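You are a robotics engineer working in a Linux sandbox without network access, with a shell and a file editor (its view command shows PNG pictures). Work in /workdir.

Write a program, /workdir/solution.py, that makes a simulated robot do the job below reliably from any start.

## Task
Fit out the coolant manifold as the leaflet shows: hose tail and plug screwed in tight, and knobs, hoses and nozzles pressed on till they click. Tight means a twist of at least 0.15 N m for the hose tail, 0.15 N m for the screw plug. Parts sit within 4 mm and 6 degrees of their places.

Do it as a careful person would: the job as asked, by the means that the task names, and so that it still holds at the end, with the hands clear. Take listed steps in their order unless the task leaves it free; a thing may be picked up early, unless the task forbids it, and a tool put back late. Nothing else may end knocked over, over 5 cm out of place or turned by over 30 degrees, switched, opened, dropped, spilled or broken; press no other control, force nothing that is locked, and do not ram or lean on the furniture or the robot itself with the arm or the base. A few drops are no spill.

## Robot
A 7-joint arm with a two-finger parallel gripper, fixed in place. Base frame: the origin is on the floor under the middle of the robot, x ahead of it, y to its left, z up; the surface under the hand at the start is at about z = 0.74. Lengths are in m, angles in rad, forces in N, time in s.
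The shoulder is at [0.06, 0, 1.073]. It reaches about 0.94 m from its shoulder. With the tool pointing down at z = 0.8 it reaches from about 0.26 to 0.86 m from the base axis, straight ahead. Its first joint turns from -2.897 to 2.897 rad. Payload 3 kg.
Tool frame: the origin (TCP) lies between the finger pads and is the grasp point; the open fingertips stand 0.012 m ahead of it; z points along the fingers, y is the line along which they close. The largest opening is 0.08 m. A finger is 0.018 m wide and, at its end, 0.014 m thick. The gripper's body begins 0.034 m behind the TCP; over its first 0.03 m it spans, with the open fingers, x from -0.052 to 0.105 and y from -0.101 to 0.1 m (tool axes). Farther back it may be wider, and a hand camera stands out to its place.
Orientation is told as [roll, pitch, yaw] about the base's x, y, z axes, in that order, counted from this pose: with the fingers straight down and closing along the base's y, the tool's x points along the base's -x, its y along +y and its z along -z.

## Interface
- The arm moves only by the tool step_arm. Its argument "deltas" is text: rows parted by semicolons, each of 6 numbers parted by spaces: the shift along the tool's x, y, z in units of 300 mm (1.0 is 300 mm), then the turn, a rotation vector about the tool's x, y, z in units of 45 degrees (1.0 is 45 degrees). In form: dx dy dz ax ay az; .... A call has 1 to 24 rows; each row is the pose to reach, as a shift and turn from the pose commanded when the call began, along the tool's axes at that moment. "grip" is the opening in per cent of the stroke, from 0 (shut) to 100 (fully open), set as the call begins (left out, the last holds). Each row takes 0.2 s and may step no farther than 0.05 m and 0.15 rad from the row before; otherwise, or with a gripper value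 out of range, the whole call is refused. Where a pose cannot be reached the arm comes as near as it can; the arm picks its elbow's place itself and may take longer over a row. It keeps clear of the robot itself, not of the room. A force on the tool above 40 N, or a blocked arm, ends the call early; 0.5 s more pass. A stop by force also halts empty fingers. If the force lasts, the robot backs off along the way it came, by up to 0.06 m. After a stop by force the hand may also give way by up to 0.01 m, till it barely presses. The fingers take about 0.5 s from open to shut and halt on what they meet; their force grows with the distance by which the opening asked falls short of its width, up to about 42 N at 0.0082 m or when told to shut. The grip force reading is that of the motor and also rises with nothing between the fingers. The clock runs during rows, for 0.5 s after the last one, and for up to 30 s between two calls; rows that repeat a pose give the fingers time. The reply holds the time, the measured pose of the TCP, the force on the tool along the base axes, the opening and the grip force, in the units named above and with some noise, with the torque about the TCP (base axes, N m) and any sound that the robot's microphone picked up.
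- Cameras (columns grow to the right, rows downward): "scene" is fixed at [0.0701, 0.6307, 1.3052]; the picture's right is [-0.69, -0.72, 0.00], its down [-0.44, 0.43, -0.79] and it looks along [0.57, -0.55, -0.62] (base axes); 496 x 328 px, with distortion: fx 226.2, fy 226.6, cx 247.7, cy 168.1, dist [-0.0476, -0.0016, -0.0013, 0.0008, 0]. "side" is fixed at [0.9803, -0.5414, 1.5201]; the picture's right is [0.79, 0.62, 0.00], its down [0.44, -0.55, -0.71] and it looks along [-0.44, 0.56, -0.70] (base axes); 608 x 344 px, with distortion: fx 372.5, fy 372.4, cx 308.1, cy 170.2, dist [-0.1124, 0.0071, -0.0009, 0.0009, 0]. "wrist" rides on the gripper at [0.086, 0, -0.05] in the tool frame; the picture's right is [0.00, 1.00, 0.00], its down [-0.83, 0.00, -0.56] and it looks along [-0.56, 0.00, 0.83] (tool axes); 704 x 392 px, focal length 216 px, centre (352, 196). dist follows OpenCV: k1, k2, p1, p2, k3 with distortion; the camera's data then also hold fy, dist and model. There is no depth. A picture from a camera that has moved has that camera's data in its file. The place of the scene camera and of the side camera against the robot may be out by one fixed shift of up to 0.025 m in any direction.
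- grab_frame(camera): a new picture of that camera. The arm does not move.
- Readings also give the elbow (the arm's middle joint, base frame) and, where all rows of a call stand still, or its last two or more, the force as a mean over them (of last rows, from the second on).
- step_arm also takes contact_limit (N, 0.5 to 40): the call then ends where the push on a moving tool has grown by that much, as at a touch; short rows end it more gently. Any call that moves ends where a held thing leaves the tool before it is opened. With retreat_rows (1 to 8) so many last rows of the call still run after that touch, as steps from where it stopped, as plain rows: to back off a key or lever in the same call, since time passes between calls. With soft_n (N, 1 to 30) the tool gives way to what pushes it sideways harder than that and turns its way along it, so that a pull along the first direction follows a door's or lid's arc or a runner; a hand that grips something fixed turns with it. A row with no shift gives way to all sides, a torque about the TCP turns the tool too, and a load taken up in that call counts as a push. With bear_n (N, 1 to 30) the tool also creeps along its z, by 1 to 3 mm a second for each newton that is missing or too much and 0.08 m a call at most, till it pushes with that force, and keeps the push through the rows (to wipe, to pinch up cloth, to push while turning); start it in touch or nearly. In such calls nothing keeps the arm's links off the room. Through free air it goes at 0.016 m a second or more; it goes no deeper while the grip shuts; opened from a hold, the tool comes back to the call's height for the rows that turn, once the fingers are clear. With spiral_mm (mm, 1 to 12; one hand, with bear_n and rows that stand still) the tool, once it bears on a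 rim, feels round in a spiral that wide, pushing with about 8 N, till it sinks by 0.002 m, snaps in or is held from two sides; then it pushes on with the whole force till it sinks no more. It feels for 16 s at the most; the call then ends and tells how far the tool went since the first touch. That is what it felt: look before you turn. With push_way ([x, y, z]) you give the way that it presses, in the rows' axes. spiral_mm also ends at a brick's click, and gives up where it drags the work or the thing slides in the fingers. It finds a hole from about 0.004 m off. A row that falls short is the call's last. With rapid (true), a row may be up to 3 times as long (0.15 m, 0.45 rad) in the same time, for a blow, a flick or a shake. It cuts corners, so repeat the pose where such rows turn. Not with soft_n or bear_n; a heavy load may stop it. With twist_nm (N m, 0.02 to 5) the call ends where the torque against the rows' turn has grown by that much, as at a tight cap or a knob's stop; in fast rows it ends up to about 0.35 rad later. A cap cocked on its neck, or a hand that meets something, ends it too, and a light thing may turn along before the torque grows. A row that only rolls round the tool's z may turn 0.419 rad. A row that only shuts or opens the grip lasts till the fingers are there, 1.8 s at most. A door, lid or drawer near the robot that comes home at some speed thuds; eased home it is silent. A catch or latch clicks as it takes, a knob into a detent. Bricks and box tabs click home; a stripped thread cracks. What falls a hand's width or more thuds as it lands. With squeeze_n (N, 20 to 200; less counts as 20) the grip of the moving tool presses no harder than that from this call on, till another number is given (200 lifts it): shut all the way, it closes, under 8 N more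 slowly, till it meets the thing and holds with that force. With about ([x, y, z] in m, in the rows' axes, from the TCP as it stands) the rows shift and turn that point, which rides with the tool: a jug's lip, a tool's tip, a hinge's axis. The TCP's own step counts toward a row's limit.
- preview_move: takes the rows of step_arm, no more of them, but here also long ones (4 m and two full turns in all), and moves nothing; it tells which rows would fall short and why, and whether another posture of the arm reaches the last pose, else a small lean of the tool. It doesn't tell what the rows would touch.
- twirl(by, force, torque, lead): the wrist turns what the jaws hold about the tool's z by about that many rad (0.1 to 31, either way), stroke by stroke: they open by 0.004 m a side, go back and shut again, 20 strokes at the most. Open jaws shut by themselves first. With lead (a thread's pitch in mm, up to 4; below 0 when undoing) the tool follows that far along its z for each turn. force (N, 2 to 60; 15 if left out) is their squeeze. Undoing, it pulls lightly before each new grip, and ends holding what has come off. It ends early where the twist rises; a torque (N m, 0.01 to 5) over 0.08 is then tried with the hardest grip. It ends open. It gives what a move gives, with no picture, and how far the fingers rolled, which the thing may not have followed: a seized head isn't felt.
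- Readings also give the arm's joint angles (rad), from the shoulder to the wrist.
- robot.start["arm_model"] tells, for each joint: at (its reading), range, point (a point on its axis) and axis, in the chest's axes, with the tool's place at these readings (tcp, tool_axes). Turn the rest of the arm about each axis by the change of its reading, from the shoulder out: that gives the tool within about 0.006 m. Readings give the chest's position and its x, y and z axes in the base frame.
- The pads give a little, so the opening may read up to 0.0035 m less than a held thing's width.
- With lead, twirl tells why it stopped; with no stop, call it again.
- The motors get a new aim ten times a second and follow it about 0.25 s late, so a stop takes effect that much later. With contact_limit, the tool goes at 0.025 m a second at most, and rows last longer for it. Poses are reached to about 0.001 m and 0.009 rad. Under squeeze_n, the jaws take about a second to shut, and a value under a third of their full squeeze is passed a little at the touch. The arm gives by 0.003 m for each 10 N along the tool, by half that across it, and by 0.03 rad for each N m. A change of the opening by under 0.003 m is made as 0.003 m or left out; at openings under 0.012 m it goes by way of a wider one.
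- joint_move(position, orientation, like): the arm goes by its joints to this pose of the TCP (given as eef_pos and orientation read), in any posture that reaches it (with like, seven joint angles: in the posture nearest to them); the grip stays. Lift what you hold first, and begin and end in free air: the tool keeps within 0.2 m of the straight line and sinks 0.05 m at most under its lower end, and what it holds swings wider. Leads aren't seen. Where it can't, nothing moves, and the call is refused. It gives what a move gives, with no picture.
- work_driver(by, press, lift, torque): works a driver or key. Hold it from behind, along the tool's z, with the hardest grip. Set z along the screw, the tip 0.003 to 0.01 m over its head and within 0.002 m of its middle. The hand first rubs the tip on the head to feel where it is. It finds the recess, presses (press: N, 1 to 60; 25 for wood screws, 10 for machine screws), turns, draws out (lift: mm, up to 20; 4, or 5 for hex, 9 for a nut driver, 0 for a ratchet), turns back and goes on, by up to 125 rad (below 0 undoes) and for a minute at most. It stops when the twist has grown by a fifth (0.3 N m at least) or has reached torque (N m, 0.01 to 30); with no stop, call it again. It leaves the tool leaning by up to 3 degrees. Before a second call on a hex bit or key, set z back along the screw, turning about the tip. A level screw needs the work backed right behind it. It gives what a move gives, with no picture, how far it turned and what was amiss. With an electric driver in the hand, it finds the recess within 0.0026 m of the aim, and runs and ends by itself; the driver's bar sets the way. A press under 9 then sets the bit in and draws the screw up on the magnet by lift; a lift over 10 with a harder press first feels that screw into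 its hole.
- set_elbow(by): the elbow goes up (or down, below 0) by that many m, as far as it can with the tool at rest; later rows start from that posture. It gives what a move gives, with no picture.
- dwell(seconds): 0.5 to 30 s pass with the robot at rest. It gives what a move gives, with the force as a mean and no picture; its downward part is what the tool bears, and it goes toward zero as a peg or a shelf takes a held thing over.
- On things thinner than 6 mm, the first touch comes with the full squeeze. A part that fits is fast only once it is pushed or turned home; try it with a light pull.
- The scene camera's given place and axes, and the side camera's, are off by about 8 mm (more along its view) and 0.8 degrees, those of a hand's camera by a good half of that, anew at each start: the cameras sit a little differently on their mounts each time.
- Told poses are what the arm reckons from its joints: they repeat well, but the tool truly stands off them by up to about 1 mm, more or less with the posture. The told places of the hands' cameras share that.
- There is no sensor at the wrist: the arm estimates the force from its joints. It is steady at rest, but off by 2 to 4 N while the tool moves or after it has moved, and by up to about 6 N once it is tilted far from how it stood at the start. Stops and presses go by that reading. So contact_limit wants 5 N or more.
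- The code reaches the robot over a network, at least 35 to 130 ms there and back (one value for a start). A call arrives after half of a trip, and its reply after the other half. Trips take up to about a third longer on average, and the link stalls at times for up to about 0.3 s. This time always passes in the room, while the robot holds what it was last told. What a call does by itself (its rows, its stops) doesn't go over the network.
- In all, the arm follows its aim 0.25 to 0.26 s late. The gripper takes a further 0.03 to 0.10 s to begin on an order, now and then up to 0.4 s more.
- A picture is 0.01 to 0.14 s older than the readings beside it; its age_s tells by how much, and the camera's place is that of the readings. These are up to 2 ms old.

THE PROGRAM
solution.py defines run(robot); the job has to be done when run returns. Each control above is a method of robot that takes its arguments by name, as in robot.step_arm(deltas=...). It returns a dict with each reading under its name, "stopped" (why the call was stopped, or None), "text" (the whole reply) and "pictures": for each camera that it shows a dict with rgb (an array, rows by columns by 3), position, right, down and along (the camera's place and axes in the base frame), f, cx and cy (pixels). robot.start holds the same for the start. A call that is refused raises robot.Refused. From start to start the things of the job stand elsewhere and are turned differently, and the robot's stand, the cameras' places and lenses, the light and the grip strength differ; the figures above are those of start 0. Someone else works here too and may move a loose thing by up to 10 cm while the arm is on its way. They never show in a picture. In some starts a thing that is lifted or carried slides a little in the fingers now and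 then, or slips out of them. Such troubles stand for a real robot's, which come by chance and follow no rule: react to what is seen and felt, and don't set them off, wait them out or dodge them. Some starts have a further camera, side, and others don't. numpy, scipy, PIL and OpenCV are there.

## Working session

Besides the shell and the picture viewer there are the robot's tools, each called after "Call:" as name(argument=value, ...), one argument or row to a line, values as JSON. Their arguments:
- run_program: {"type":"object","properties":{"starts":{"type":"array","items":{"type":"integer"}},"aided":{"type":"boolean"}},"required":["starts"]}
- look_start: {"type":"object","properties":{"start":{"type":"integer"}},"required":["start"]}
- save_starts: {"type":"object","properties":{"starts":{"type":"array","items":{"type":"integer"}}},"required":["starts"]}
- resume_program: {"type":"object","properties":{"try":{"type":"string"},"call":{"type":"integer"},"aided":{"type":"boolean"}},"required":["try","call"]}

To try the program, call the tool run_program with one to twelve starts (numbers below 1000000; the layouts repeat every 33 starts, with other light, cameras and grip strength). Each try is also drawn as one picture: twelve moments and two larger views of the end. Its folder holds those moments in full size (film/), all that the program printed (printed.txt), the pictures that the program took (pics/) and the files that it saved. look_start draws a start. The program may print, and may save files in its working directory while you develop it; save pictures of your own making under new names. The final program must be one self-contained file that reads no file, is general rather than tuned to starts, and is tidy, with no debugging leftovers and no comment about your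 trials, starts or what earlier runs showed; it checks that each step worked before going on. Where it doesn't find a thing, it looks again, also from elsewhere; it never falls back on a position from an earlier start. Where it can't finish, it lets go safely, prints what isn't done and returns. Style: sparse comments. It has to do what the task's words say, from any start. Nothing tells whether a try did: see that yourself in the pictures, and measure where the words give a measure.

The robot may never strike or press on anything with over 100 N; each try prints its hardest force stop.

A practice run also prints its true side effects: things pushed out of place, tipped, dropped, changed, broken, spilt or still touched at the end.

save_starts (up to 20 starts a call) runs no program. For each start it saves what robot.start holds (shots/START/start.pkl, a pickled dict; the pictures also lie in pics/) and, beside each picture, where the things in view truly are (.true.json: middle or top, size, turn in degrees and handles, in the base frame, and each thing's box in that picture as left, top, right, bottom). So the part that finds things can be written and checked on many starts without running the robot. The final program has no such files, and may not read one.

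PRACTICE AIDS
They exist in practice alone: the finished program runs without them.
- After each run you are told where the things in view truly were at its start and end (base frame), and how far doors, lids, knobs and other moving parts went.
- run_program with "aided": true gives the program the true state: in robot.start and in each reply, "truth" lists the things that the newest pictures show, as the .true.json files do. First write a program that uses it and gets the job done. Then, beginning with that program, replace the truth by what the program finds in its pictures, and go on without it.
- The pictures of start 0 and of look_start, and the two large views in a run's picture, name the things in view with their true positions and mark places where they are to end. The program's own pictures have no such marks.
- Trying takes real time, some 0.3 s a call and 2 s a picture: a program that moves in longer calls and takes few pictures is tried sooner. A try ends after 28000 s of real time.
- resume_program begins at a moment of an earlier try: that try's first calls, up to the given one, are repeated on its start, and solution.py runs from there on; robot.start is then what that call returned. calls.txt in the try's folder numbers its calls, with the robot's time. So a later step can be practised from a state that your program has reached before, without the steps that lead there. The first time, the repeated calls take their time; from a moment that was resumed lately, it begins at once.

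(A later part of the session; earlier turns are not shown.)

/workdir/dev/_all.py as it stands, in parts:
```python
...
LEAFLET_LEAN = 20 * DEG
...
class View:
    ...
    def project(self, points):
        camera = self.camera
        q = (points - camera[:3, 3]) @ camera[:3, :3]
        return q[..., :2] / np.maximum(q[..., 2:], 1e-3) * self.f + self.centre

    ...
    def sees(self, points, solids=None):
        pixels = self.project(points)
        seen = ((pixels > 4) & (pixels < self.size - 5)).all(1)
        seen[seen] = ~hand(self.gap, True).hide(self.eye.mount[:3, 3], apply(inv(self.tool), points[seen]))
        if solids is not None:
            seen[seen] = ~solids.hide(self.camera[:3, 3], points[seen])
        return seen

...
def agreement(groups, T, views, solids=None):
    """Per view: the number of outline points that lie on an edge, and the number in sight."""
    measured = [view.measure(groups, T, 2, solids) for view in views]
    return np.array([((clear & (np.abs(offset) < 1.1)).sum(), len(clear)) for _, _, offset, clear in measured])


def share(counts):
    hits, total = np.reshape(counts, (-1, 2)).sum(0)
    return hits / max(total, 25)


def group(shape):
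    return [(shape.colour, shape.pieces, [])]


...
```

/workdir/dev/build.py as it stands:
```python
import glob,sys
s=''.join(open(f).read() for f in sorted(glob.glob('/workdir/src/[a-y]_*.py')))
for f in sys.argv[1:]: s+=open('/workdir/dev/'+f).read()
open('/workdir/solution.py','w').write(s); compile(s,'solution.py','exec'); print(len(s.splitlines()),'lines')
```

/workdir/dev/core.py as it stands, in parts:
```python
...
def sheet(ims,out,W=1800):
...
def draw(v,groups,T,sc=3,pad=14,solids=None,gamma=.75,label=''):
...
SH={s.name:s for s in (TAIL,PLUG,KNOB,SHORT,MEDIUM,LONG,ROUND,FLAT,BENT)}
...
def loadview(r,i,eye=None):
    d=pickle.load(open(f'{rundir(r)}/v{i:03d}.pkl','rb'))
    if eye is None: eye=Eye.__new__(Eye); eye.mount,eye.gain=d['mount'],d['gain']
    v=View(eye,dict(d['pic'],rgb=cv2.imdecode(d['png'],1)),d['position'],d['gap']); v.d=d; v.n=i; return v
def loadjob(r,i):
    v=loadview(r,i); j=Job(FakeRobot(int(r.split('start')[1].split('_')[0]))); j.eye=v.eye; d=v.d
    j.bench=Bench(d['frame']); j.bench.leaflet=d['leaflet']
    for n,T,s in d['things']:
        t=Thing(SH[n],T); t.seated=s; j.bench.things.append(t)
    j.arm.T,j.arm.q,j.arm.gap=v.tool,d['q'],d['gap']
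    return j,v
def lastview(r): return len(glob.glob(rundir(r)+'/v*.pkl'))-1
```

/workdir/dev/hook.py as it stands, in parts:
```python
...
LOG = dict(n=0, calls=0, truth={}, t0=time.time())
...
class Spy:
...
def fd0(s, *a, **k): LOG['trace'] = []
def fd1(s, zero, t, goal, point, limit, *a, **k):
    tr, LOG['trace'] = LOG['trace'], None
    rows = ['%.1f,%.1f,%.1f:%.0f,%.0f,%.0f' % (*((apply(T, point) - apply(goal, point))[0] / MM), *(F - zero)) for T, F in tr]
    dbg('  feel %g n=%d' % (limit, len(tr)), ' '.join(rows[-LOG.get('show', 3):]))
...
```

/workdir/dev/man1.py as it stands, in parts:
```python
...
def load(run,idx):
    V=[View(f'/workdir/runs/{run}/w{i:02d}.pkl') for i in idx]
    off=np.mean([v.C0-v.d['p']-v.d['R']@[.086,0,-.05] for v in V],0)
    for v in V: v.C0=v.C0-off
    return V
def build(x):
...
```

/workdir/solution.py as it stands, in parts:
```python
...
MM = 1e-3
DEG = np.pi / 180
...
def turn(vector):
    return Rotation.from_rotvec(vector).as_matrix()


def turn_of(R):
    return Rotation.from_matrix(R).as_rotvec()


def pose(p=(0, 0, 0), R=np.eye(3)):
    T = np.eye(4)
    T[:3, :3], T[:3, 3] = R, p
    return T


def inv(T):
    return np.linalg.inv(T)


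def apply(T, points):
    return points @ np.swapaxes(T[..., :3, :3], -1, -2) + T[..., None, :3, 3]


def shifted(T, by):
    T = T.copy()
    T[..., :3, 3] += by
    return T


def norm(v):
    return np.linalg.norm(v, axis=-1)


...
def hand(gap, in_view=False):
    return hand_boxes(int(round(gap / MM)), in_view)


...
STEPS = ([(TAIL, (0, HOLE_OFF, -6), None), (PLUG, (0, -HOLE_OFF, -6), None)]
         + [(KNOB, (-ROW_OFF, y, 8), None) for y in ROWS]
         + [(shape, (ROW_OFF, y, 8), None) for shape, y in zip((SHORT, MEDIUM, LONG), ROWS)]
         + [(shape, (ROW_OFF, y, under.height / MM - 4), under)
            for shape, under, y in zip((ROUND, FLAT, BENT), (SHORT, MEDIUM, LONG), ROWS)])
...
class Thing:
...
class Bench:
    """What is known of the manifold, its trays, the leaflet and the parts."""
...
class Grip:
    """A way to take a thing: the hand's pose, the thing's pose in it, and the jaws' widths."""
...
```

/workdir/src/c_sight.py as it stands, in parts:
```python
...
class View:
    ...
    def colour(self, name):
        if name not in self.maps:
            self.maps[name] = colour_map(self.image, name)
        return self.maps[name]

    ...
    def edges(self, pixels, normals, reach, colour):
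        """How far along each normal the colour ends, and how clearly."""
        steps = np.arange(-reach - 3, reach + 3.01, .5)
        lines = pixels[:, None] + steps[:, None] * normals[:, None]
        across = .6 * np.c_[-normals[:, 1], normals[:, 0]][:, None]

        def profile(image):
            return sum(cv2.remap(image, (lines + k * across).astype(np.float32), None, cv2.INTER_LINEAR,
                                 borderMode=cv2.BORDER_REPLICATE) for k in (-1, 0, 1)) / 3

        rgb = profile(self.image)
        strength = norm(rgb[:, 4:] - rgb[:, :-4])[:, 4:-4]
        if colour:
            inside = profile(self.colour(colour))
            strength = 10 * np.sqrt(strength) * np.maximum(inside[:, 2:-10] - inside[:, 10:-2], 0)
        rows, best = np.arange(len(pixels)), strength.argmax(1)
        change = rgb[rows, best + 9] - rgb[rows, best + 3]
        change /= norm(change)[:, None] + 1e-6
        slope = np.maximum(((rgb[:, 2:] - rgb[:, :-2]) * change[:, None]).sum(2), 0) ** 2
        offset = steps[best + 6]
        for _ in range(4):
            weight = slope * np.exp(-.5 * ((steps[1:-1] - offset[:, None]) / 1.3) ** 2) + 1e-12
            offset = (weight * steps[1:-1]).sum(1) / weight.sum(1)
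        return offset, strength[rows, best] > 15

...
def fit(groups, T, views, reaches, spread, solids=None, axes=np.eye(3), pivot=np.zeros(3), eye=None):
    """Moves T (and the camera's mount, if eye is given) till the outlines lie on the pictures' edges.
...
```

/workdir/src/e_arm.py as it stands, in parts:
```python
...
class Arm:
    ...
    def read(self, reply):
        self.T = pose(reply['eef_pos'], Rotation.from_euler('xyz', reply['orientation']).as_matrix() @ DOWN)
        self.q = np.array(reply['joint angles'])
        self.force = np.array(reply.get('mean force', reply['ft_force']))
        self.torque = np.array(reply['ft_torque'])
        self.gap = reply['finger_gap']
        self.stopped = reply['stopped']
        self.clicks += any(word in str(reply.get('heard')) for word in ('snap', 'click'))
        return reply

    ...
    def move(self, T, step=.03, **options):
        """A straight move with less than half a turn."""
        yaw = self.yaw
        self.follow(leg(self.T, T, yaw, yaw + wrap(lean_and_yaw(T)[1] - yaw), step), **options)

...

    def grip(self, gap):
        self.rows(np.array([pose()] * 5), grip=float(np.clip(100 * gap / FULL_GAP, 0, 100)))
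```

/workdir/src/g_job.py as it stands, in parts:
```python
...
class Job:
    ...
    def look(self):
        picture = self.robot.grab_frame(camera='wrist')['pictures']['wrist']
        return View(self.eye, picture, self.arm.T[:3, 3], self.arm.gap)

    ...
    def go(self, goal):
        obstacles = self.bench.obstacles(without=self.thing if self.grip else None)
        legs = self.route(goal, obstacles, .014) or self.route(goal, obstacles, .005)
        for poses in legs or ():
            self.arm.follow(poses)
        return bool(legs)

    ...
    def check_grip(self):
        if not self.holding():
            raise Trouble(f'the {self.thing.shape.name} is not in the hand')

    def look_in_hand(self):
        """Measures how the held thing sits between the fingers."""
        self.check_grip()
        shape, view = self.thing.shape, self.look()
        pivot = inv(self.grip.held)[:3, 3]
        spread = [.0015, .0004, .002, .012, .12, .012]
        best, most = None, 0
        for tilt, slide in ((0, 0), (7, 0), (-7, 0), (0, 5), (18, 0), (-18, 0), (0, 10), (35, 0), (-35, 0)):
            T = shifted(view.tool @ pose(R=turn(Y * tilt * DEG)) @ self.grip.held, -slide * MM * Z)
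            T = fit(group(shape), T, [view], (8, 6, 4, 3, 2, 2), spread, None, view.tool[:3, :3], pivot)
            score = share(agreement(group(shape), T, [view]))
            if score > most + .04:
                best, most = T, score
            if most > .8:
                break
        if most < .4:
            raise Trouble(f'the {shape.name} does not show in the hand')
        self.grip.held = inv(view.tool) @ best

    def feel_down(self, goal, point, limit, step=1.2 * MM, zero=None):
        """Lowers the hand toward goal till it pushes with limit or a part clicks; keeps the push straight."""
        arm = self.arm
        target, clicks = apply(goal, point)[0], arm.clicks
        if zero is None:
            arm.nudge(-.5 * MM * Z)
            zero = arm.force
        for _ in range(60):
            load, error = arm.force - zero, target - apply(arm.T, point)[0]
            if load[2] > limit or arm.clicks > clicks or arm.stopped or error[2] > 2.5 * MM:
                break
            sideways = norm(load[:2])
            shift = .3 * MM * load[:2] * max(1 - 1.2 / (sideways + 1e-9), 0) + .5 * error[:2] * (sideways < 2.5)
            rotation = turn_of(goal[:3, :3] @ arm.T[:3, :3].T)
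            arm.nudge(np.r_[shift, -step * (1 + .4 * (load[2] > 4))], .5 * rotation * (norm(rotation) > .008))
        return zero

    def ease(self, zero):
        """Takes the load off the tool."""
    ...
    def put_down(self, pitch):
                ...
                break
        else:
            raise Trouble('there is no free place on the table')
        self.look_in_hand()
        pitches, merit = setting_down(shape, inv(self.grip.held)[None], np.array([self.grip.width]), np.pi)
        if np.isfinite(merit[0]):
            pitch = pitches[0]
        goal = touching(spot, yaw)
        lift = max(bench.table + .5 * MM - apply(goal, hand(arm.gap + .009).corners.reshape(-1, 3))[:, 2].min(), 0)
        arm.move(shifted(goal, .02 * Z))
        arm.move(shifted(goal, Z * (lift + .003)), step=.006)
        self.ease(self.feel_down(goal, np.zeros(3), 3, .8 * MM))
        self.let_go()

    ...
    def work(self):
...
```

View /workdir/runs/009_start1/film.png

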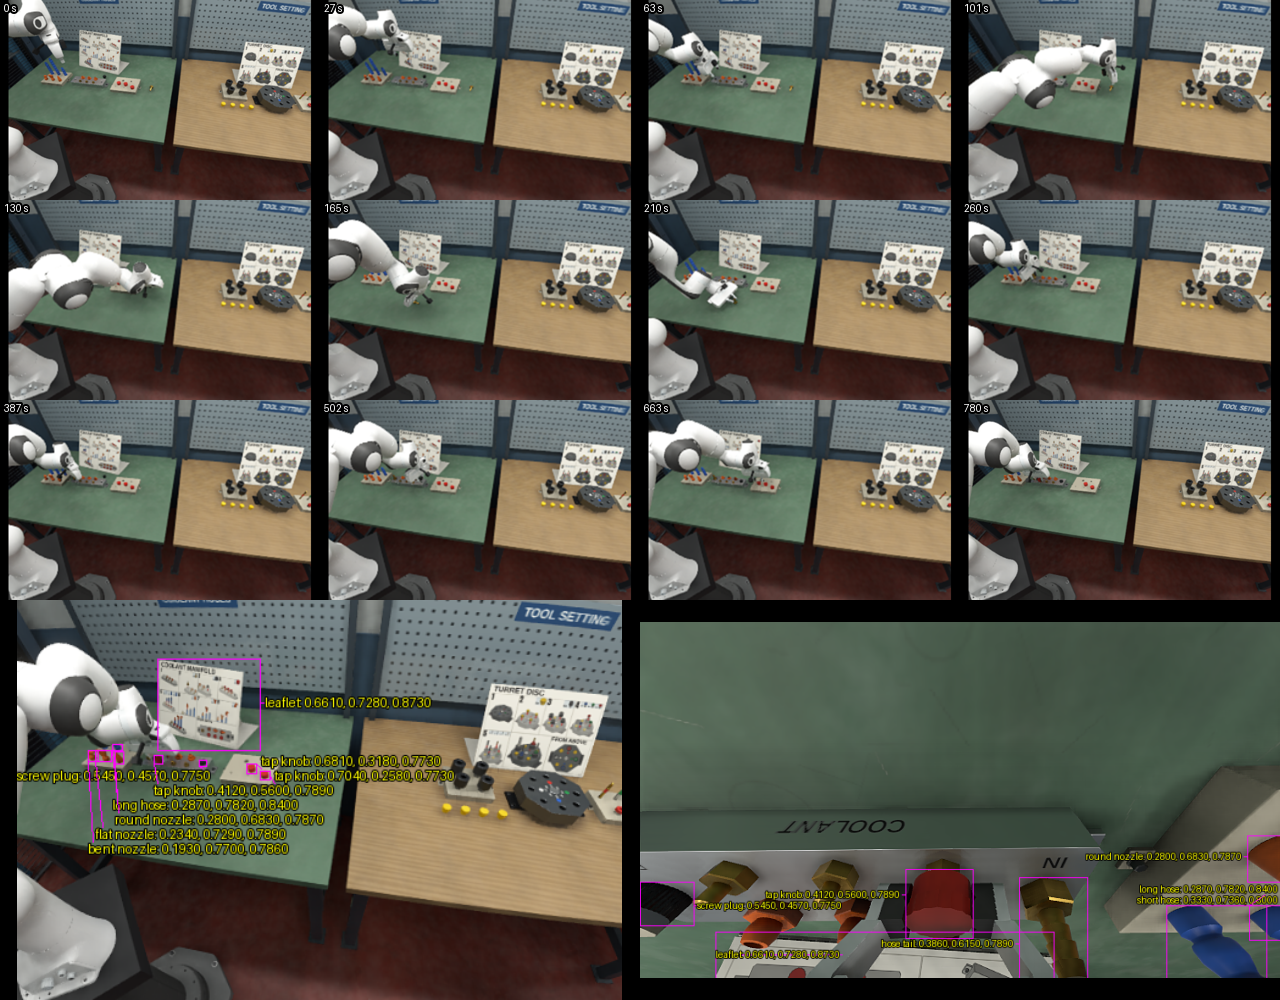

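```bash
cd /workdir/dev && sed -i 's/def fd1(s, zero, t, goal, point, limit, \*a, \*\*k):/def fd1(s, zero0, t, goal, point, limit, *a, **k):/; s/\*(F - zero))/*(F - zero0))/' hook.py && cat > /tmp/t.py <<'E'
import sys; sys.path.insert(0,'/workdir/dev')
from core import *
ims=[]
for i in (23,24,28,29,33,34,40,41,42,48,66,67):
    v=loadview('009_start1',i); d=v.d; sh=SH[d['name']]
    T=v.tool@d['held']
    ims.append(draw(v,group(sh),T,sc=3,pad=20,label=f'v{i} {share(agreement(group(sh),T,[v])):.2f}'))
sheet(ims,'/tmp/a.png',1500)
E
python3 /tmp/t.py
```

```text
(no output)
```

View /tmp/a.png

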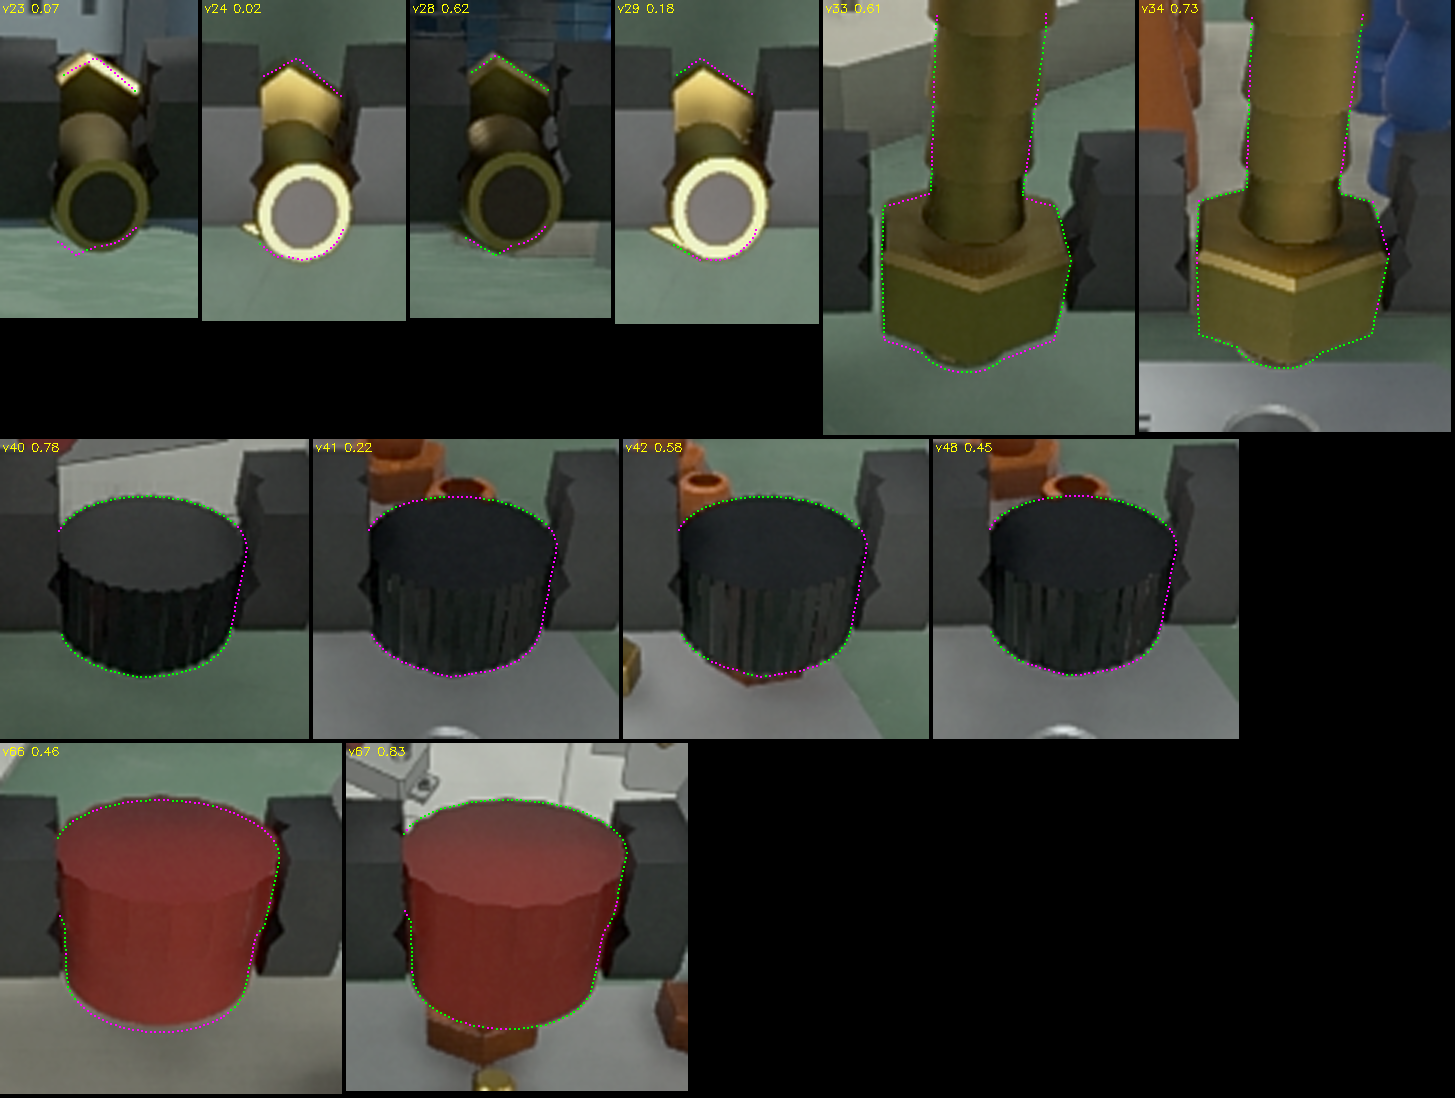

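```bash
cd /workdir && python3 - <<'E'
import re
def sub(f,a,b):
    s=open(f).read(); assert s.count(a)==1,(f,a,s.count(a)); open(f,'w').write(s.replace(a,b))
sub('src/c_sight.py',"""            inside = profile(self.colour(colour))
""","""            inside = profile(self.colour(colour)) - (rgb[..., 1] / 100 if colour == 'black' else 0)
""")
sub('src/e_arm.py',"""        self.gap = reply['finger_gap']
""","""        self.gap, self.elbow = reply['finger_gap'], np.array(reply['elbow'])
""")
sub('src/e_arm.py',"""    def grip(self, gap):""","""    def raise_elbow(self):
        \"\"\"Brings the elbow back over the line to the wrist if it has wandered sideways.\"\"\"
        across = np.cross(Z, self.T[:3, 3] - .21 * self.T[:3, 2] - self.pivots[1])
        if abs((self.elbow - self.pivots[1]) @ across) > .1 * norm(across):
            self.read(self.robot.set_elbow(by=.1))

    def grip(self, gap):""")
sub('src/g_job.py',"""        obstacles = self.bench.obstacles(without=self.thing if self.grip else None)
        legs =""","""        if not self.grip:
            self.arm.raise_elbow()
        obstacles = self.bench.obstacles(without=self.thing if self.grip else None)
        legs =""")
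s=open('src/g_job.py').read()
a=s.index("    def look_in_hand(self):"); b=s.index("    def feel_down(")
s=s[:a]+'''    def look_in_hand(self):
        """Measures how the held thing sits between the fingers."""
        self.check_grip()
        shape, view, held = self.thing.shape, self.look(), self.grip.held
        pivot = inv(held)[:3, 3]

        def fitted(tilt, slide, freedom):
            T = shifted(view.tool @ pose(R=turn(Y * tilt * DEG)) @ held, -slide * MM * Z)
            spread = [.0015, .0004, .002, freedom / 10, freedom, freedom / 10]
            T = fit(group(shape), T, [view], (8, 6, 4, 3, 2, 2), spread, None, view.tool[:3, :3], pivot)
            hits, total = agreement(group(shape), T, [view])[0]
            return inv(view.tool) @ T, hits / (total + 20)

        best, most = held, .15
        for tilt, slide in ((0, 0), (7, 0), (-7, 0), (0, 5), (18, 0), (-18, 0), (0, 10), (35, 0), (-35, 0)):
            found, score = fitted(tilt, slide, .12)
            if score > most + .15:
                best, most = found, score
            if most > .65:
                break
        # A lean too small to measure counts as none.
        if best is not held and norm(turn_of(best[:3, :3] @ held[:3, :3].T)) < min(3 * DEG, MM / norm(pivot)):
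            best = fitted(0, 0, 1e-4)[0]
        self.grip.held = best

'''+s[b:]
open('src/g_job.py','w').write(s)
sub('src/g_job.py',"""        lift = max(bench.table + .5 * MM - apply(goal, hand(arm.gap + .009).corners.reshape(-1, 3))[:, 2].min(), 0)
        arm.move(shifted(goal, .02 * Z))
        arm.move(shifted(goal, Z * (lift + .003)), step=.006)
        self.ease(self.feel_down(goal, np.zeros(3), 3, .8 * MM))
""","""        spare = apply(goal, hand(arm.gap + .009).corners.reshape(-1, 3))[:, 2].min() - bench.table
        arm.move(shifted(goal, .02 * Z))
        arm.move(shifted(goal, Z * (.004 - min(spare, 0))), step=.006)
        self.ease(self.feel_down(shifted(goal, -min(spare, .006) * Z), np.zeros(3), 4.5))
""")
E
cat > dev/x_resume.py <<'E'
def run(robot):
    import os
    LOG['show'] = SHOW
    D = '/workdir/runs/' + RUN
    d = pickle.load(open(D + '/v%03d.pkl' % VIEW, 'rb'))
    st = pickle.load(open('/workdir/shots/%d/start.pkl' % (int(RUN.split('start')[1]) % 33), 'rb'))
    if os.path.exists(D + '/setup.pkl'): st['arm_model'] = pickle.load(open(D + '/setup.pkl', 'rb'))['model']
    spy = Spy(robot); spy.start = st; LOG['calls'] = CALL
    job = Job(spy); job.eye.mount, job.eye.gain = d['mount'], d['gain']
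    job.arm.read(spy.dwell(seconds=.5))
    SH = {s.name: s for s, _, _ in STEPS}
    job.bench = Bench(d['frame']); job.bench.leaflet = d['leaflet']
    for n, T, s in d['things']:
        t = Thing(SH[n], T); t.seated = s; job.bench.things.append(t)
    job.todo = job.todo[sum(t.seated for t in job.bench.things):]
    job.set_up = lambda: None
    try: MAIN(job)
    except Exception: traceback.print_exc(file=__import__('sys').stdout)
    print('real %.0f s, %d calls, %d views' % (time.time() - LOG['t0'], LOG['calls'], LOG['n']))
def MAIN(job): job.work()
E
cat > dev/res.py <<'E'
# usage: res.py RUN VIEW [SHOW] [extra file]  -> builds solution.py; prints call number to resume from
import sys,pickle,subprocess
run,view=sys.argv[1],int(sys.argv[2]); show=int(sys.argv[3]) if len(sys.argv)>3 else 3
call=pickle.load(open(f'/workdir/runs/{run}/v{view:03d}.pkl','rb'))['call']
open('/workdir/dev/x_cfg.py','w').write(f'RUN,VIEW,CALL,SHOW={run!r},{view},{call},{show}\n')
subprocess.run(['python3','/workdir/dev/build.py','hook.py','x_cfg.py','x_resume.py']+sys.argv[4:]); print('call',call)
E
cat > /tmp/t.py <<'E'
import sys; sys.path.insert(0,'/workdir/dev')
from core import *
for i in (23,24,28,29,33,34,40,41,42,48,66,67):
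    j,v=loadjob('009_start1',i); d=v.d; sh=SH[d['name']]
    j.thing=Thing(sh,pose()); j.grip=Grip(None,d['held'],j.arm.gap,0); j.look=lambda:v
    t=time.time(); j.look_in_hand(); h=j.grip.held
    print(i,(d['held'][:3,3]/MM).round(1),(h[:3,3]/MM).round(1),(np.arcsin(d['held'][:2,2])/DEG).round(1),(np.arcsin(h[:2,2])/DEG).round(1),agreement(group(sh),v.tool@h,[v]),round(time.time()-t,2))
E
python3 /tmp/t.py; python3 dev/res.py 009_start1 51 12; python3 -c "
import pickle; s=pickle.load(open('/workdir/shots/1/start.pkl','rb')); print(s.keys())"
```

```text
23 [-30.9   0.   20.8] [-30.5  -0.1  21.5] [70. -0.] [70. -0.] [[24 46]] 0.15
24 [-31.7  -0.   19.8] [-31.7  -0.   19.8] [73. -0.] [73. -0.] [[ 1 45]] 0.13
28 [-30.6  -0.   19.9] [-30.9  -0.   19.4] [70.  0.] [72. -0.] [[35 44]] 0.09
29 [-31.2   0.1  19.3] [-29.9  -0.1  20.9] [72.7 -0.1] [68.9  0. ] [[20 43]] 0.09
33 [-0.1  0.  20.9] [-0.1  0.1 20.2] [0. 0.] [-0. -0.] [[162 196]] 0.03
34 [ 0.5  0.2 20. ] [ 0.6  0.1 19.9] [-1.5 -0.2] [-1.5 -0.2] [[146 196]] 0.15
40 [-0.1  0.  19.8] [-0.8 -0.  20. ] [0. 0.] [-0.  0.] [[ 90 115]] 0.02
41 [-0.1 -0.  19.7] [-0.3 -0.1 19.8] [-1.  0.] [-1.  0.] [[ 78 114]] 0.1
42 [-0.1 -0.  19.7] [-0.3 -0.  19.8] [-1.  0.] [-1.  0.] [[ 73 113]] 0.1
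48 [ 0.2 -0.  20.3] [-0.  -0.1 20.4] [-0.9  0. ] [-0.9  0. ] [[ 82 113]] 0.1
66 [-0.1  0.  14.9] [-1.  -0.1 14.7] [0. 0.] [-0.  0.] [[131 154]] 0.03
67 [ 0.1 -0.  14.2] [ 0.2 -0.  14.2] [-1.9  0. ] [-1.9  0. ] [[130 154]] 0.03
1558 lines
call 248
dict_keys(['stopped', 'text', 'time_s', 'eef_pos', 'orientation', 'ft_force', 'ft_torque', 'finger_gap', 'grip_force', 'joint angles', 'elbow', 'chest position', 'chest axes', 'pictures', 'arm_model'])
```

Call:
resume_program(
  try="009_start1",
  call=248,
  aided=true,
)

```text
start 1: the program ran to its end; ended at 1005 s after 233 calls; force stops 0; side effects: none; picture: runs/010_start1/film.png
truly, at the start (base frame, m): hose tail middle [0.821, 0.192, 0.751], turned -72.0 degrees; screw plug middle [0.591, 0.534, 0.749], turned 148.0 degrees; tap knob middle [0.645, 0.36, 0.773], turned -55.0 degrees; tap knob middle [0.681, 0.318, 0.773], turned -48.0 degrees; tap knob middle [0.704, 0.258, 0.773], turned -45.0 degrees; short hose middle [0.333, 0.736, 0.8], turned -45.0 degrees; medium hose middle [0.241, 0.828, 0.82], turned -45.0 degrees; long hose middle [0.287, 0.782, 0.84], turned -45.0 degrees; round nozzle middle [0.28, 0.683, 0.787], turned -45.0 degrees; flat nozzle middle [0.234, 0.729, 0.789], turned -45.0 degrees; bent nozzle middle [0.193, 0.77, 0.786], turned -45.0 degrees
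truly, at the end (base frame, m): hose tail middle [0.386, 0.615, 0.789], turned -151.0 degrees; screw plug middle [0.545, 0.457, 0.775], turned -92.0 degrees; tap knob middle [0.412, 0.56, 0.789], turned -11.0 degrees; tap knob middle [0.451, 0.521, 0.789], turned -18.0 degrees; tap knob middle [0.489, 0.482, 0.789], turned -75.0 degrees; short hose middle [0.441, 0.589, 0.816], turned -134.0 degrees; medium hose middle [0.241, 0.828, 0.82], turned -45.0 degrees; long hose middle [0.287, 0.782, 0.84], turned -45.0 degrees; round nozzle middle [0.28, 0.683, 0.787], turned -45.0 degrees; flat nozzle middle [0.234, 0.729, 0.789], turned -45.0 degrees; bent nozzle middle [0.193, 0.77, 0.786], turned -45.0 degrees
2,1.4:-1,-0,1 0.4,0.4,1.3:-1,-1,4 0.2,0.1,1.3:-1,0,8 0.4,0.3,1.3:-2,-0,9
[406]    ~ step_arm t 876.7 snap None
[406]   feel 36 n=4 0.3,0.8,1.1:-1,-2,13 0.3,0.8,1.0:-3,-2,16 0.4,0.7,1.0:-2,-0,18 0.3,0.6,0.2:-1,-1,20
[417] sits True off [-0.1 -0.2  0.3] knob at [0.4902 0.4827 0.7901] tilt 1.7 head -30 | err [1.2 0.7 1.1] tilt 0 yaw -75.0
knob fitted
[421] locate short hose at [0.3335 0.7364 0.8004] tilt 0.0 head 0 | err [0.5 0.4 0.4] tilt 0 yaw -45.0 v [21, 22]
[421] pick [0.3335 0.7364 0.8124] yaw 135 pitch -12 roll 0 w 23.8 open 36.8 foot [10. -0. 47.] axis [-12.   0.] q3 0.06
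[438]   inhand v24 foot [ 8.6 -0.1 46.2] axis [-12.   0.] gap 22.4  err [0.1 0.3 1.3] tilt 0 yaw -45.0
[442]   inhand v25 foot [ 8.4 -0.  46.4] axis [-12.   0.] gap 22.4  err [0.5 0.8 1.3] tilt 0 yaw -135.0
[458]   feel 9 n=14 0.3,-0.1,11.6:-0,1,-0 0.1,-0.2,10.4:1,2,1 0.3,0.6,9.0:-1,1,1 0.3,0.5,7.8:-0,0,1 -0.2,0.2,6.5:-0,-1,1 -0.1,0.3,5.5:-1,0,1 -0.1,0.1,4.3:1,2,2 -0.0,0.4,2.9:-1,1,2 0.0,0.2,1.8:-1,1,2 -0.0,0.2,1.6:-1,-0,3 -0.0,0.2,1.6:-1,-1,6 -0.1,0.2,1.5:-1,0,9
[465]    ~ step_arm t 974.7 snap None
[465]   feel 36 n=7 0.2,0.3,1.5:-3,-1,11 0.3,0.4,1.4:-2,-1,14 0.3,0.4,1.5:-1,1,16 0.3,0.4,1.4:-1,0,17 0.2,0.2,1.1:-2,-0,22 0.3,0.3,1.1:-1,1,22 0.2,0.2,0.3:0,-3,25
[476] sits True off [-0.2 -0.3  0.6] short hose at [0.4414 0.5896 0.8174] tilt 0.5 head -90 | err [0.4 0.6 1.4] tilt 0 yaw -134.0
short hose fitted
[481] locate medium hose at [0.2414 0.8284 0.8214] tilt 0.0 head 0 | err [0.4 0.4 1.4] tilt 0 yaw -45.0 v [28, 29]
Traceback (most recent call last):
  File "solution.py", line 1555, in run
    try: MAIN(job)
         ~~~~^^^^^
  File "solution.py", line 1558, in MAIN
    def MAIN(job): job.work()
                   ~~~~~~~~^^
  File "solution.py", line 1450, in work
    if self.attempt(shape, self.seat_of(foot, under)):
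       ~~~~~~~~~~~~^^^^^^^^^^^^^^^^^^^^^^^^^^^^^^^^^^
  File "solution.py", line 1411, in attempt
    plan = handling_grip(self.arm, obstacles, thing)
  File "solution.py", line 981, in handling_grip
    pitches, progress = setting_down(shape, G, width, tilt_of(thing.T))
                        ~~~~~~~~~~~~^^^^^^^^^^^^^^^^^^^^^^^^^^^^^^^^^^^
  File "solution.py", line 954, in setting_down
    lowest = (up @ shape.hull.T).min(-1) - np.einsum('kpi,ki->kp', up, G[:, :3, 3])
              ~~~^~~~~~~~~~~~~~
numpy._core._exceptions._ArrayMemoryError: Unable to allocate 5.05 GiB for an array with shape (41472, 73, 224) and data type float64
real 509 s, 481 calls, 30 views
```

```bash
cd /workdir && cut -c1-330 runs/010_start1/printed.txt | head -36
```

```text
[253] locate knob at [0.6457 0.3603 0.7743] tilt 0.0 head 0 | err [0.7 0.3 1.3] tilt 0 yaw -55.0 v [0, 1]
[253] pick [0.6457 0.3603 0.7803] yaw 0 pitch -0 roll 0 w 29.0 open 42.0 foot [-0.  0. 15.] axis [-0.  0.] q3 0.18
[269]   inhand v3 foot [-1.  -0.  17.4] axis [-0. -0.] gap 28.1  err [1.7 0.2 0.9] tilt 0 yaw -56.0
[273]   inhand v4 foot [-0.7 -0.1 17.4] axis [-0. -0.] gap 28.1  err [1.4 1.4 0.8] tilt 0 yaw -11.0
[292]   feel 9 n=14 -0.1,0.3,9.1:1,2,1 -0.0,0.2,8.2:2,1,2 0.1,0.1,7.0:2,1,1 0.2,0.2,6.1:2,1,0 0.4,0.5,5.0:2,-2,0 0.5,0.6,3.1:2,0,-1 0.7,-0.0,2.3:0,2,0 0.7,0.1,1.4:1,1,0 0.7,0.2,1.3:0,-0,4 0.7,0.3,1.3:-0,-1,6 0.6,0.3,1.3:1,1,7 0.5,0.4,1.3:1,-2,11
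[298]    ~ step_arm t 711.8 snap None
[298]   feel 36 n=6 0.5,0.5,1.2:1,0,14 0.5,0.5,1.2:0,-1,16 0.5,0.4,1.2:-0,-2,20 0.5,0.5,1.1:0,-1,23 0.5,0.5,1.1:-0,-2,25 0.2,0.3,0.2:0,-0,27
[309] sits True off [-0.4 -0.3  0.5] knob at [0.4123 0.5604 0.7903] tilt 1.2 head 45 | err [0.3 0.4 1.3] tilt 0 yaw -11.0
knob fitted
[313] locate knob at [0.6822 0.3186 0.7741] tilt 0.0 head 0 | err [1.2 0.6 1.1] tilt 0 yaw -48.0 v [7, 8]
[313] pick [0.6822 0.3186 0.7801] yaw 45 pitch -0 roll -0 w 29.0 open 42.0 foot [-0. -0. 15.] axis [-0. -0.] q3 0.16
[328]   inhand v10 foot [-1.5 -0.1 15.3] axis [-0. -0.] gap 28.2  err [1.5 1.  1.3] tilt 0 yaw -48.0
[330]   inhand v11 foot [-1.4 -0.1 15.3] axis [-0. -0.] gap 28.2  err [1.5 1.  0.5] tilt 0 yaw -18.0
[349]   feel 9 n=13 0.4,-0.2,10.3:1,1,1 0.3,-0.2,9.1:-0,2,2 -0.4,0.5,8.0:1,1,2 -0.2,0.4,6.7:1,1,1 0.2,0.2,5.3:-1,3,0 -0.0,0.2,4.5:-1,2,-0 0.3,0.7,3.1:0,1,-0 0.2,0.7,2.1:1,1,-0 0.2,0.7,1.7:-0,2,1 0.0,0.4,1.6:-0,2,4 0.2,0.7,1.6:-1,0,7 0.1,0.5,1.5:-1,0,10
[352]    ~ step_arm t 793.1 snap None
[352]   feel 36 n=3 0.2,0.5,1.5:-2,-1,12 0.1,0.5,1.4:-2,-0,15 -0.1,0.4,0.4:-2,-2,19
[361] sits True off [-0.3 -0.   0.4] knob at [0.4511 0.5216 0.7902] tilt 1.3 head 30 | err [0.1 0.6 1.2] tilt 0 yaw -18.0
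knob fitted
[365] locate knob at [0.7047 0.2586 0.774 ] tilt 0.0 head -0 | err [0.7 0.6 1. ] tilt 0 yaw -45.0 v [14, 15]
[365] pick [0.7047 0.2586 0.78  ] yaw 105 pitch -0 roll -0 w 29.0 open 42.0 foot [-0. -0. 15.] axis [-0. -0.] q3 0.14
[381]   inhand v17 foot [-0.6 -0.2 15. ] axis [-0. -0.] gap 28.2  err [0.5 1.5 1.3] tilt 0 yaw -45.0
[383]   inhand v18 foot [-0.6 -0.2 15. ] axis [-0. -0.] gap 28.2  err [1.4 1.6 0.9] tilt 1 yaw -75.0
[402]   feel 9 n=13 -0.3,-0.1,10.0:-1,-1,0 -0.2,-0.0,9.0:-1,-0,-0 -0.1,0.2,8.1:-0,-1,0 -0.1,0.4,6.3:-1,-0,-0 0.1,0.6,5.8:-2,2,0 0.2,0.6,3.7:-1,0,0 -0.1,0.5,3.3:1,2,0 0.2,0.1,1.8:-0,1,-0 0.2,0.2,1.4:-1,-0,1 0.4,0.4,1.3:-1,-1,4 0.2,0.1,1.3:-1,0,8 0.4,0.3,1.3:-2,-0,9
[406]    ~ step_arm t 876.7 snap None
[406]   feel 36 n=4 0.3,0.8,1.1:-1,-2,13 0.3,0.8,1.0:-3,-2,16 0.4,0.7,1.0:-2,-0,18 0.3,0.6,0.2:-1,-1,20
[417] sits True off [-0.1 -0.2  0.3] knob at [0.4902 0.4827 0.7901] tilt 1.7 head -30 | err [1.2 0.7 1.1] tilt 0 yaw -75.0
knob fitted
[421] locate short hose at [0.3335 0.7364 0.8004] tilt 0.0 head 0 | err [0.5 0.4 0.4] tilt 0 yaw -45.0 v [21, 22]
[421] pick [0.3335 0.7364 0.8124] yaw 135 pitch -12 roll 0 w 23.8 open 36.8 foot [10. -0. 47.] axis [-12.   0.] q3 0.06
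[438]   inhand v24 foot [ 8.6 -0.1 46.2] axis [-12.   0.] gap 22.4  err [0.1 0.3 1.3] tilt 0 yaw -45.0
[442]   inhand v25 foot [ 8.4 -0.  46.4] axis [-12.   0.] gap 22.4  err [0.5 0.8 1.3] tilt 0 yaw -135.0
[458]   feel 9 n=14 0.3,-0.1,11.6:-0,1,-0 0.1,-0.2,10.4:1,2,1 0.3,0.6,9.0:-1,1,1 0.3,0.5,7.8:-0,0,1 -0.2,0.2,6.5:-0,-1,1 -0.1,0.3,5.5:-1,0,1 -0.1,0.1,4.3:1,2,2 -0.0,0.4,2.9:-1,1,2 0.0,0.2,1.8:-1,1,2 -0.0,0.2,1.6:-1,-0,3 -0.0,0.2,1.6:-1,-1,6 -0.1,0.2,1.5:-1,0,9
[465]    ~ step_arm t 974.7 snap None
[465]   feel 36 n=7 0.2,0.3,1.5:-3,-1,11 0.3,0.4,1.4:-2,-1,14 0.3,0.4,1.5:-1,1,16 0.3,0.4,1.4:-1,0,17 0.2,0.2,1.1:-2,-0,22 0.3,0.3,1.1:-1,1,22 0.2,0.2,0.3:0,-3,25
[476] sits True off [-0.2 -0.3  0.6] short hose at [0.4414 0.5896 0.8174] tilt 0.5 head -90 | err [0.4 0.6 1.4] tilt 0 yaw -134.0
short hose fitted
```

View /workdir/runs/010_start1/film.png

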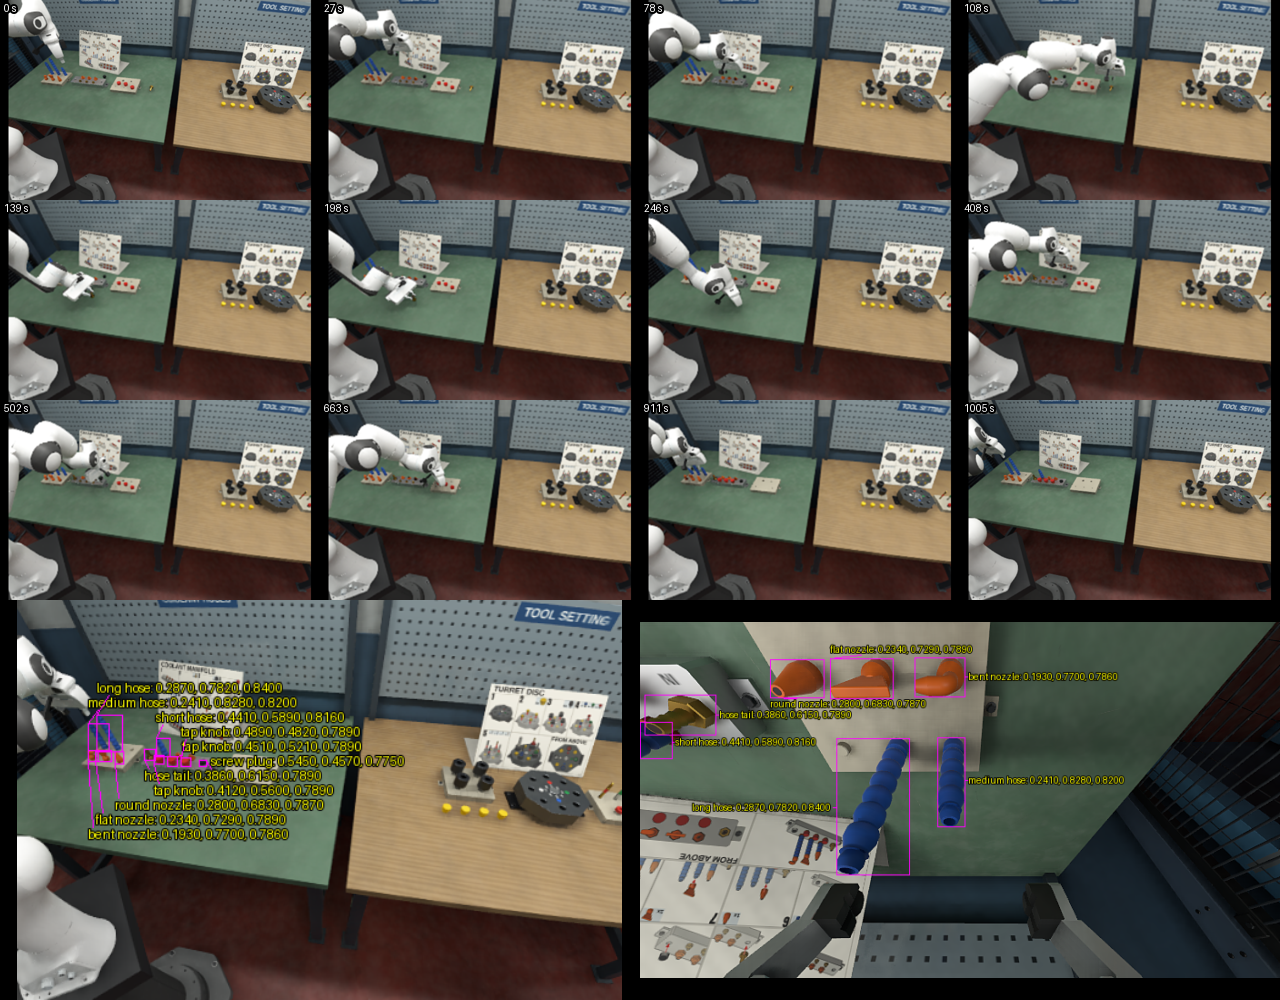

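```bash
cd /workdir && cat > /tmp/t.py <<'E'
import sys; sys.path.insert(0,'/workdir/dev')
from core import *
best=[]
for r in ('009_start1','008_start0','008_start13','008_start14'):
  for i in range(lastview(r)+1):
    v=loadview(r,i)
    if 'leaflet' not in v.d: continue
    L=v.d['leaflet']@pose(R=turn(Y*LEAFLET_LEAN))
    y,z=np.meshgrid(np.linspace(.21,-.21,15),np.linspace(.28,0,10)); P=apply(L,np.c_[0*y.ravel(),y.ravel(),z.ravel()])
    best.append((v.sees(P).mean(),r,i))
best.sort(reverse=True); print(best[:3])
ims=[]
for _,r,i in best[:2]:
    v=loadview(r,i); L=v.d['leaflet']@pose(R=turn(Y*LEAFLET_LEAN))
    y,z=np.meshgrid(np.linspace(.22,-.22,880),np.linspace(.29,0,580)); P=apply(L,np.c_[0*y.ravel(),y.ravel(),z.ravel()])
    px=v.project(P).reshape(580,880,2).astype(np.float32)
    ims.append(cv2.remap(np.clip(v.image,0,255).astype(np.uint8)[...,::-1],px,None,cv2.INTER_CUBIC))
sheet(ims,'/tmp/a.png',1800)
E
python3 /tmp/t.py; ls /workdir/*.png /workdir/dev/*.png /tmp/*.png 2>/dev/null | head -30; ls runs/002_start1/pics | head -20
```

```text
[(np.float64(0.8), '009_start1', 57), (np.float64(0.78), '009_start1', 5), (np.float64(0.6933333333333334), '008_start13', 8)]
/tmp/a.png
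/workdir/dev/a.png
/workdir/dev/b.png
/workdir/dev/m_scene0.png
/workdir/dev/m_scene1.png
/workdir/dev/m_wrist0.png
/workdir/dev/m_wrist1.png
000_scene.json
000_scene.png
000_side.json
000_side.png
000_wrist.json
000_wrist.png
```

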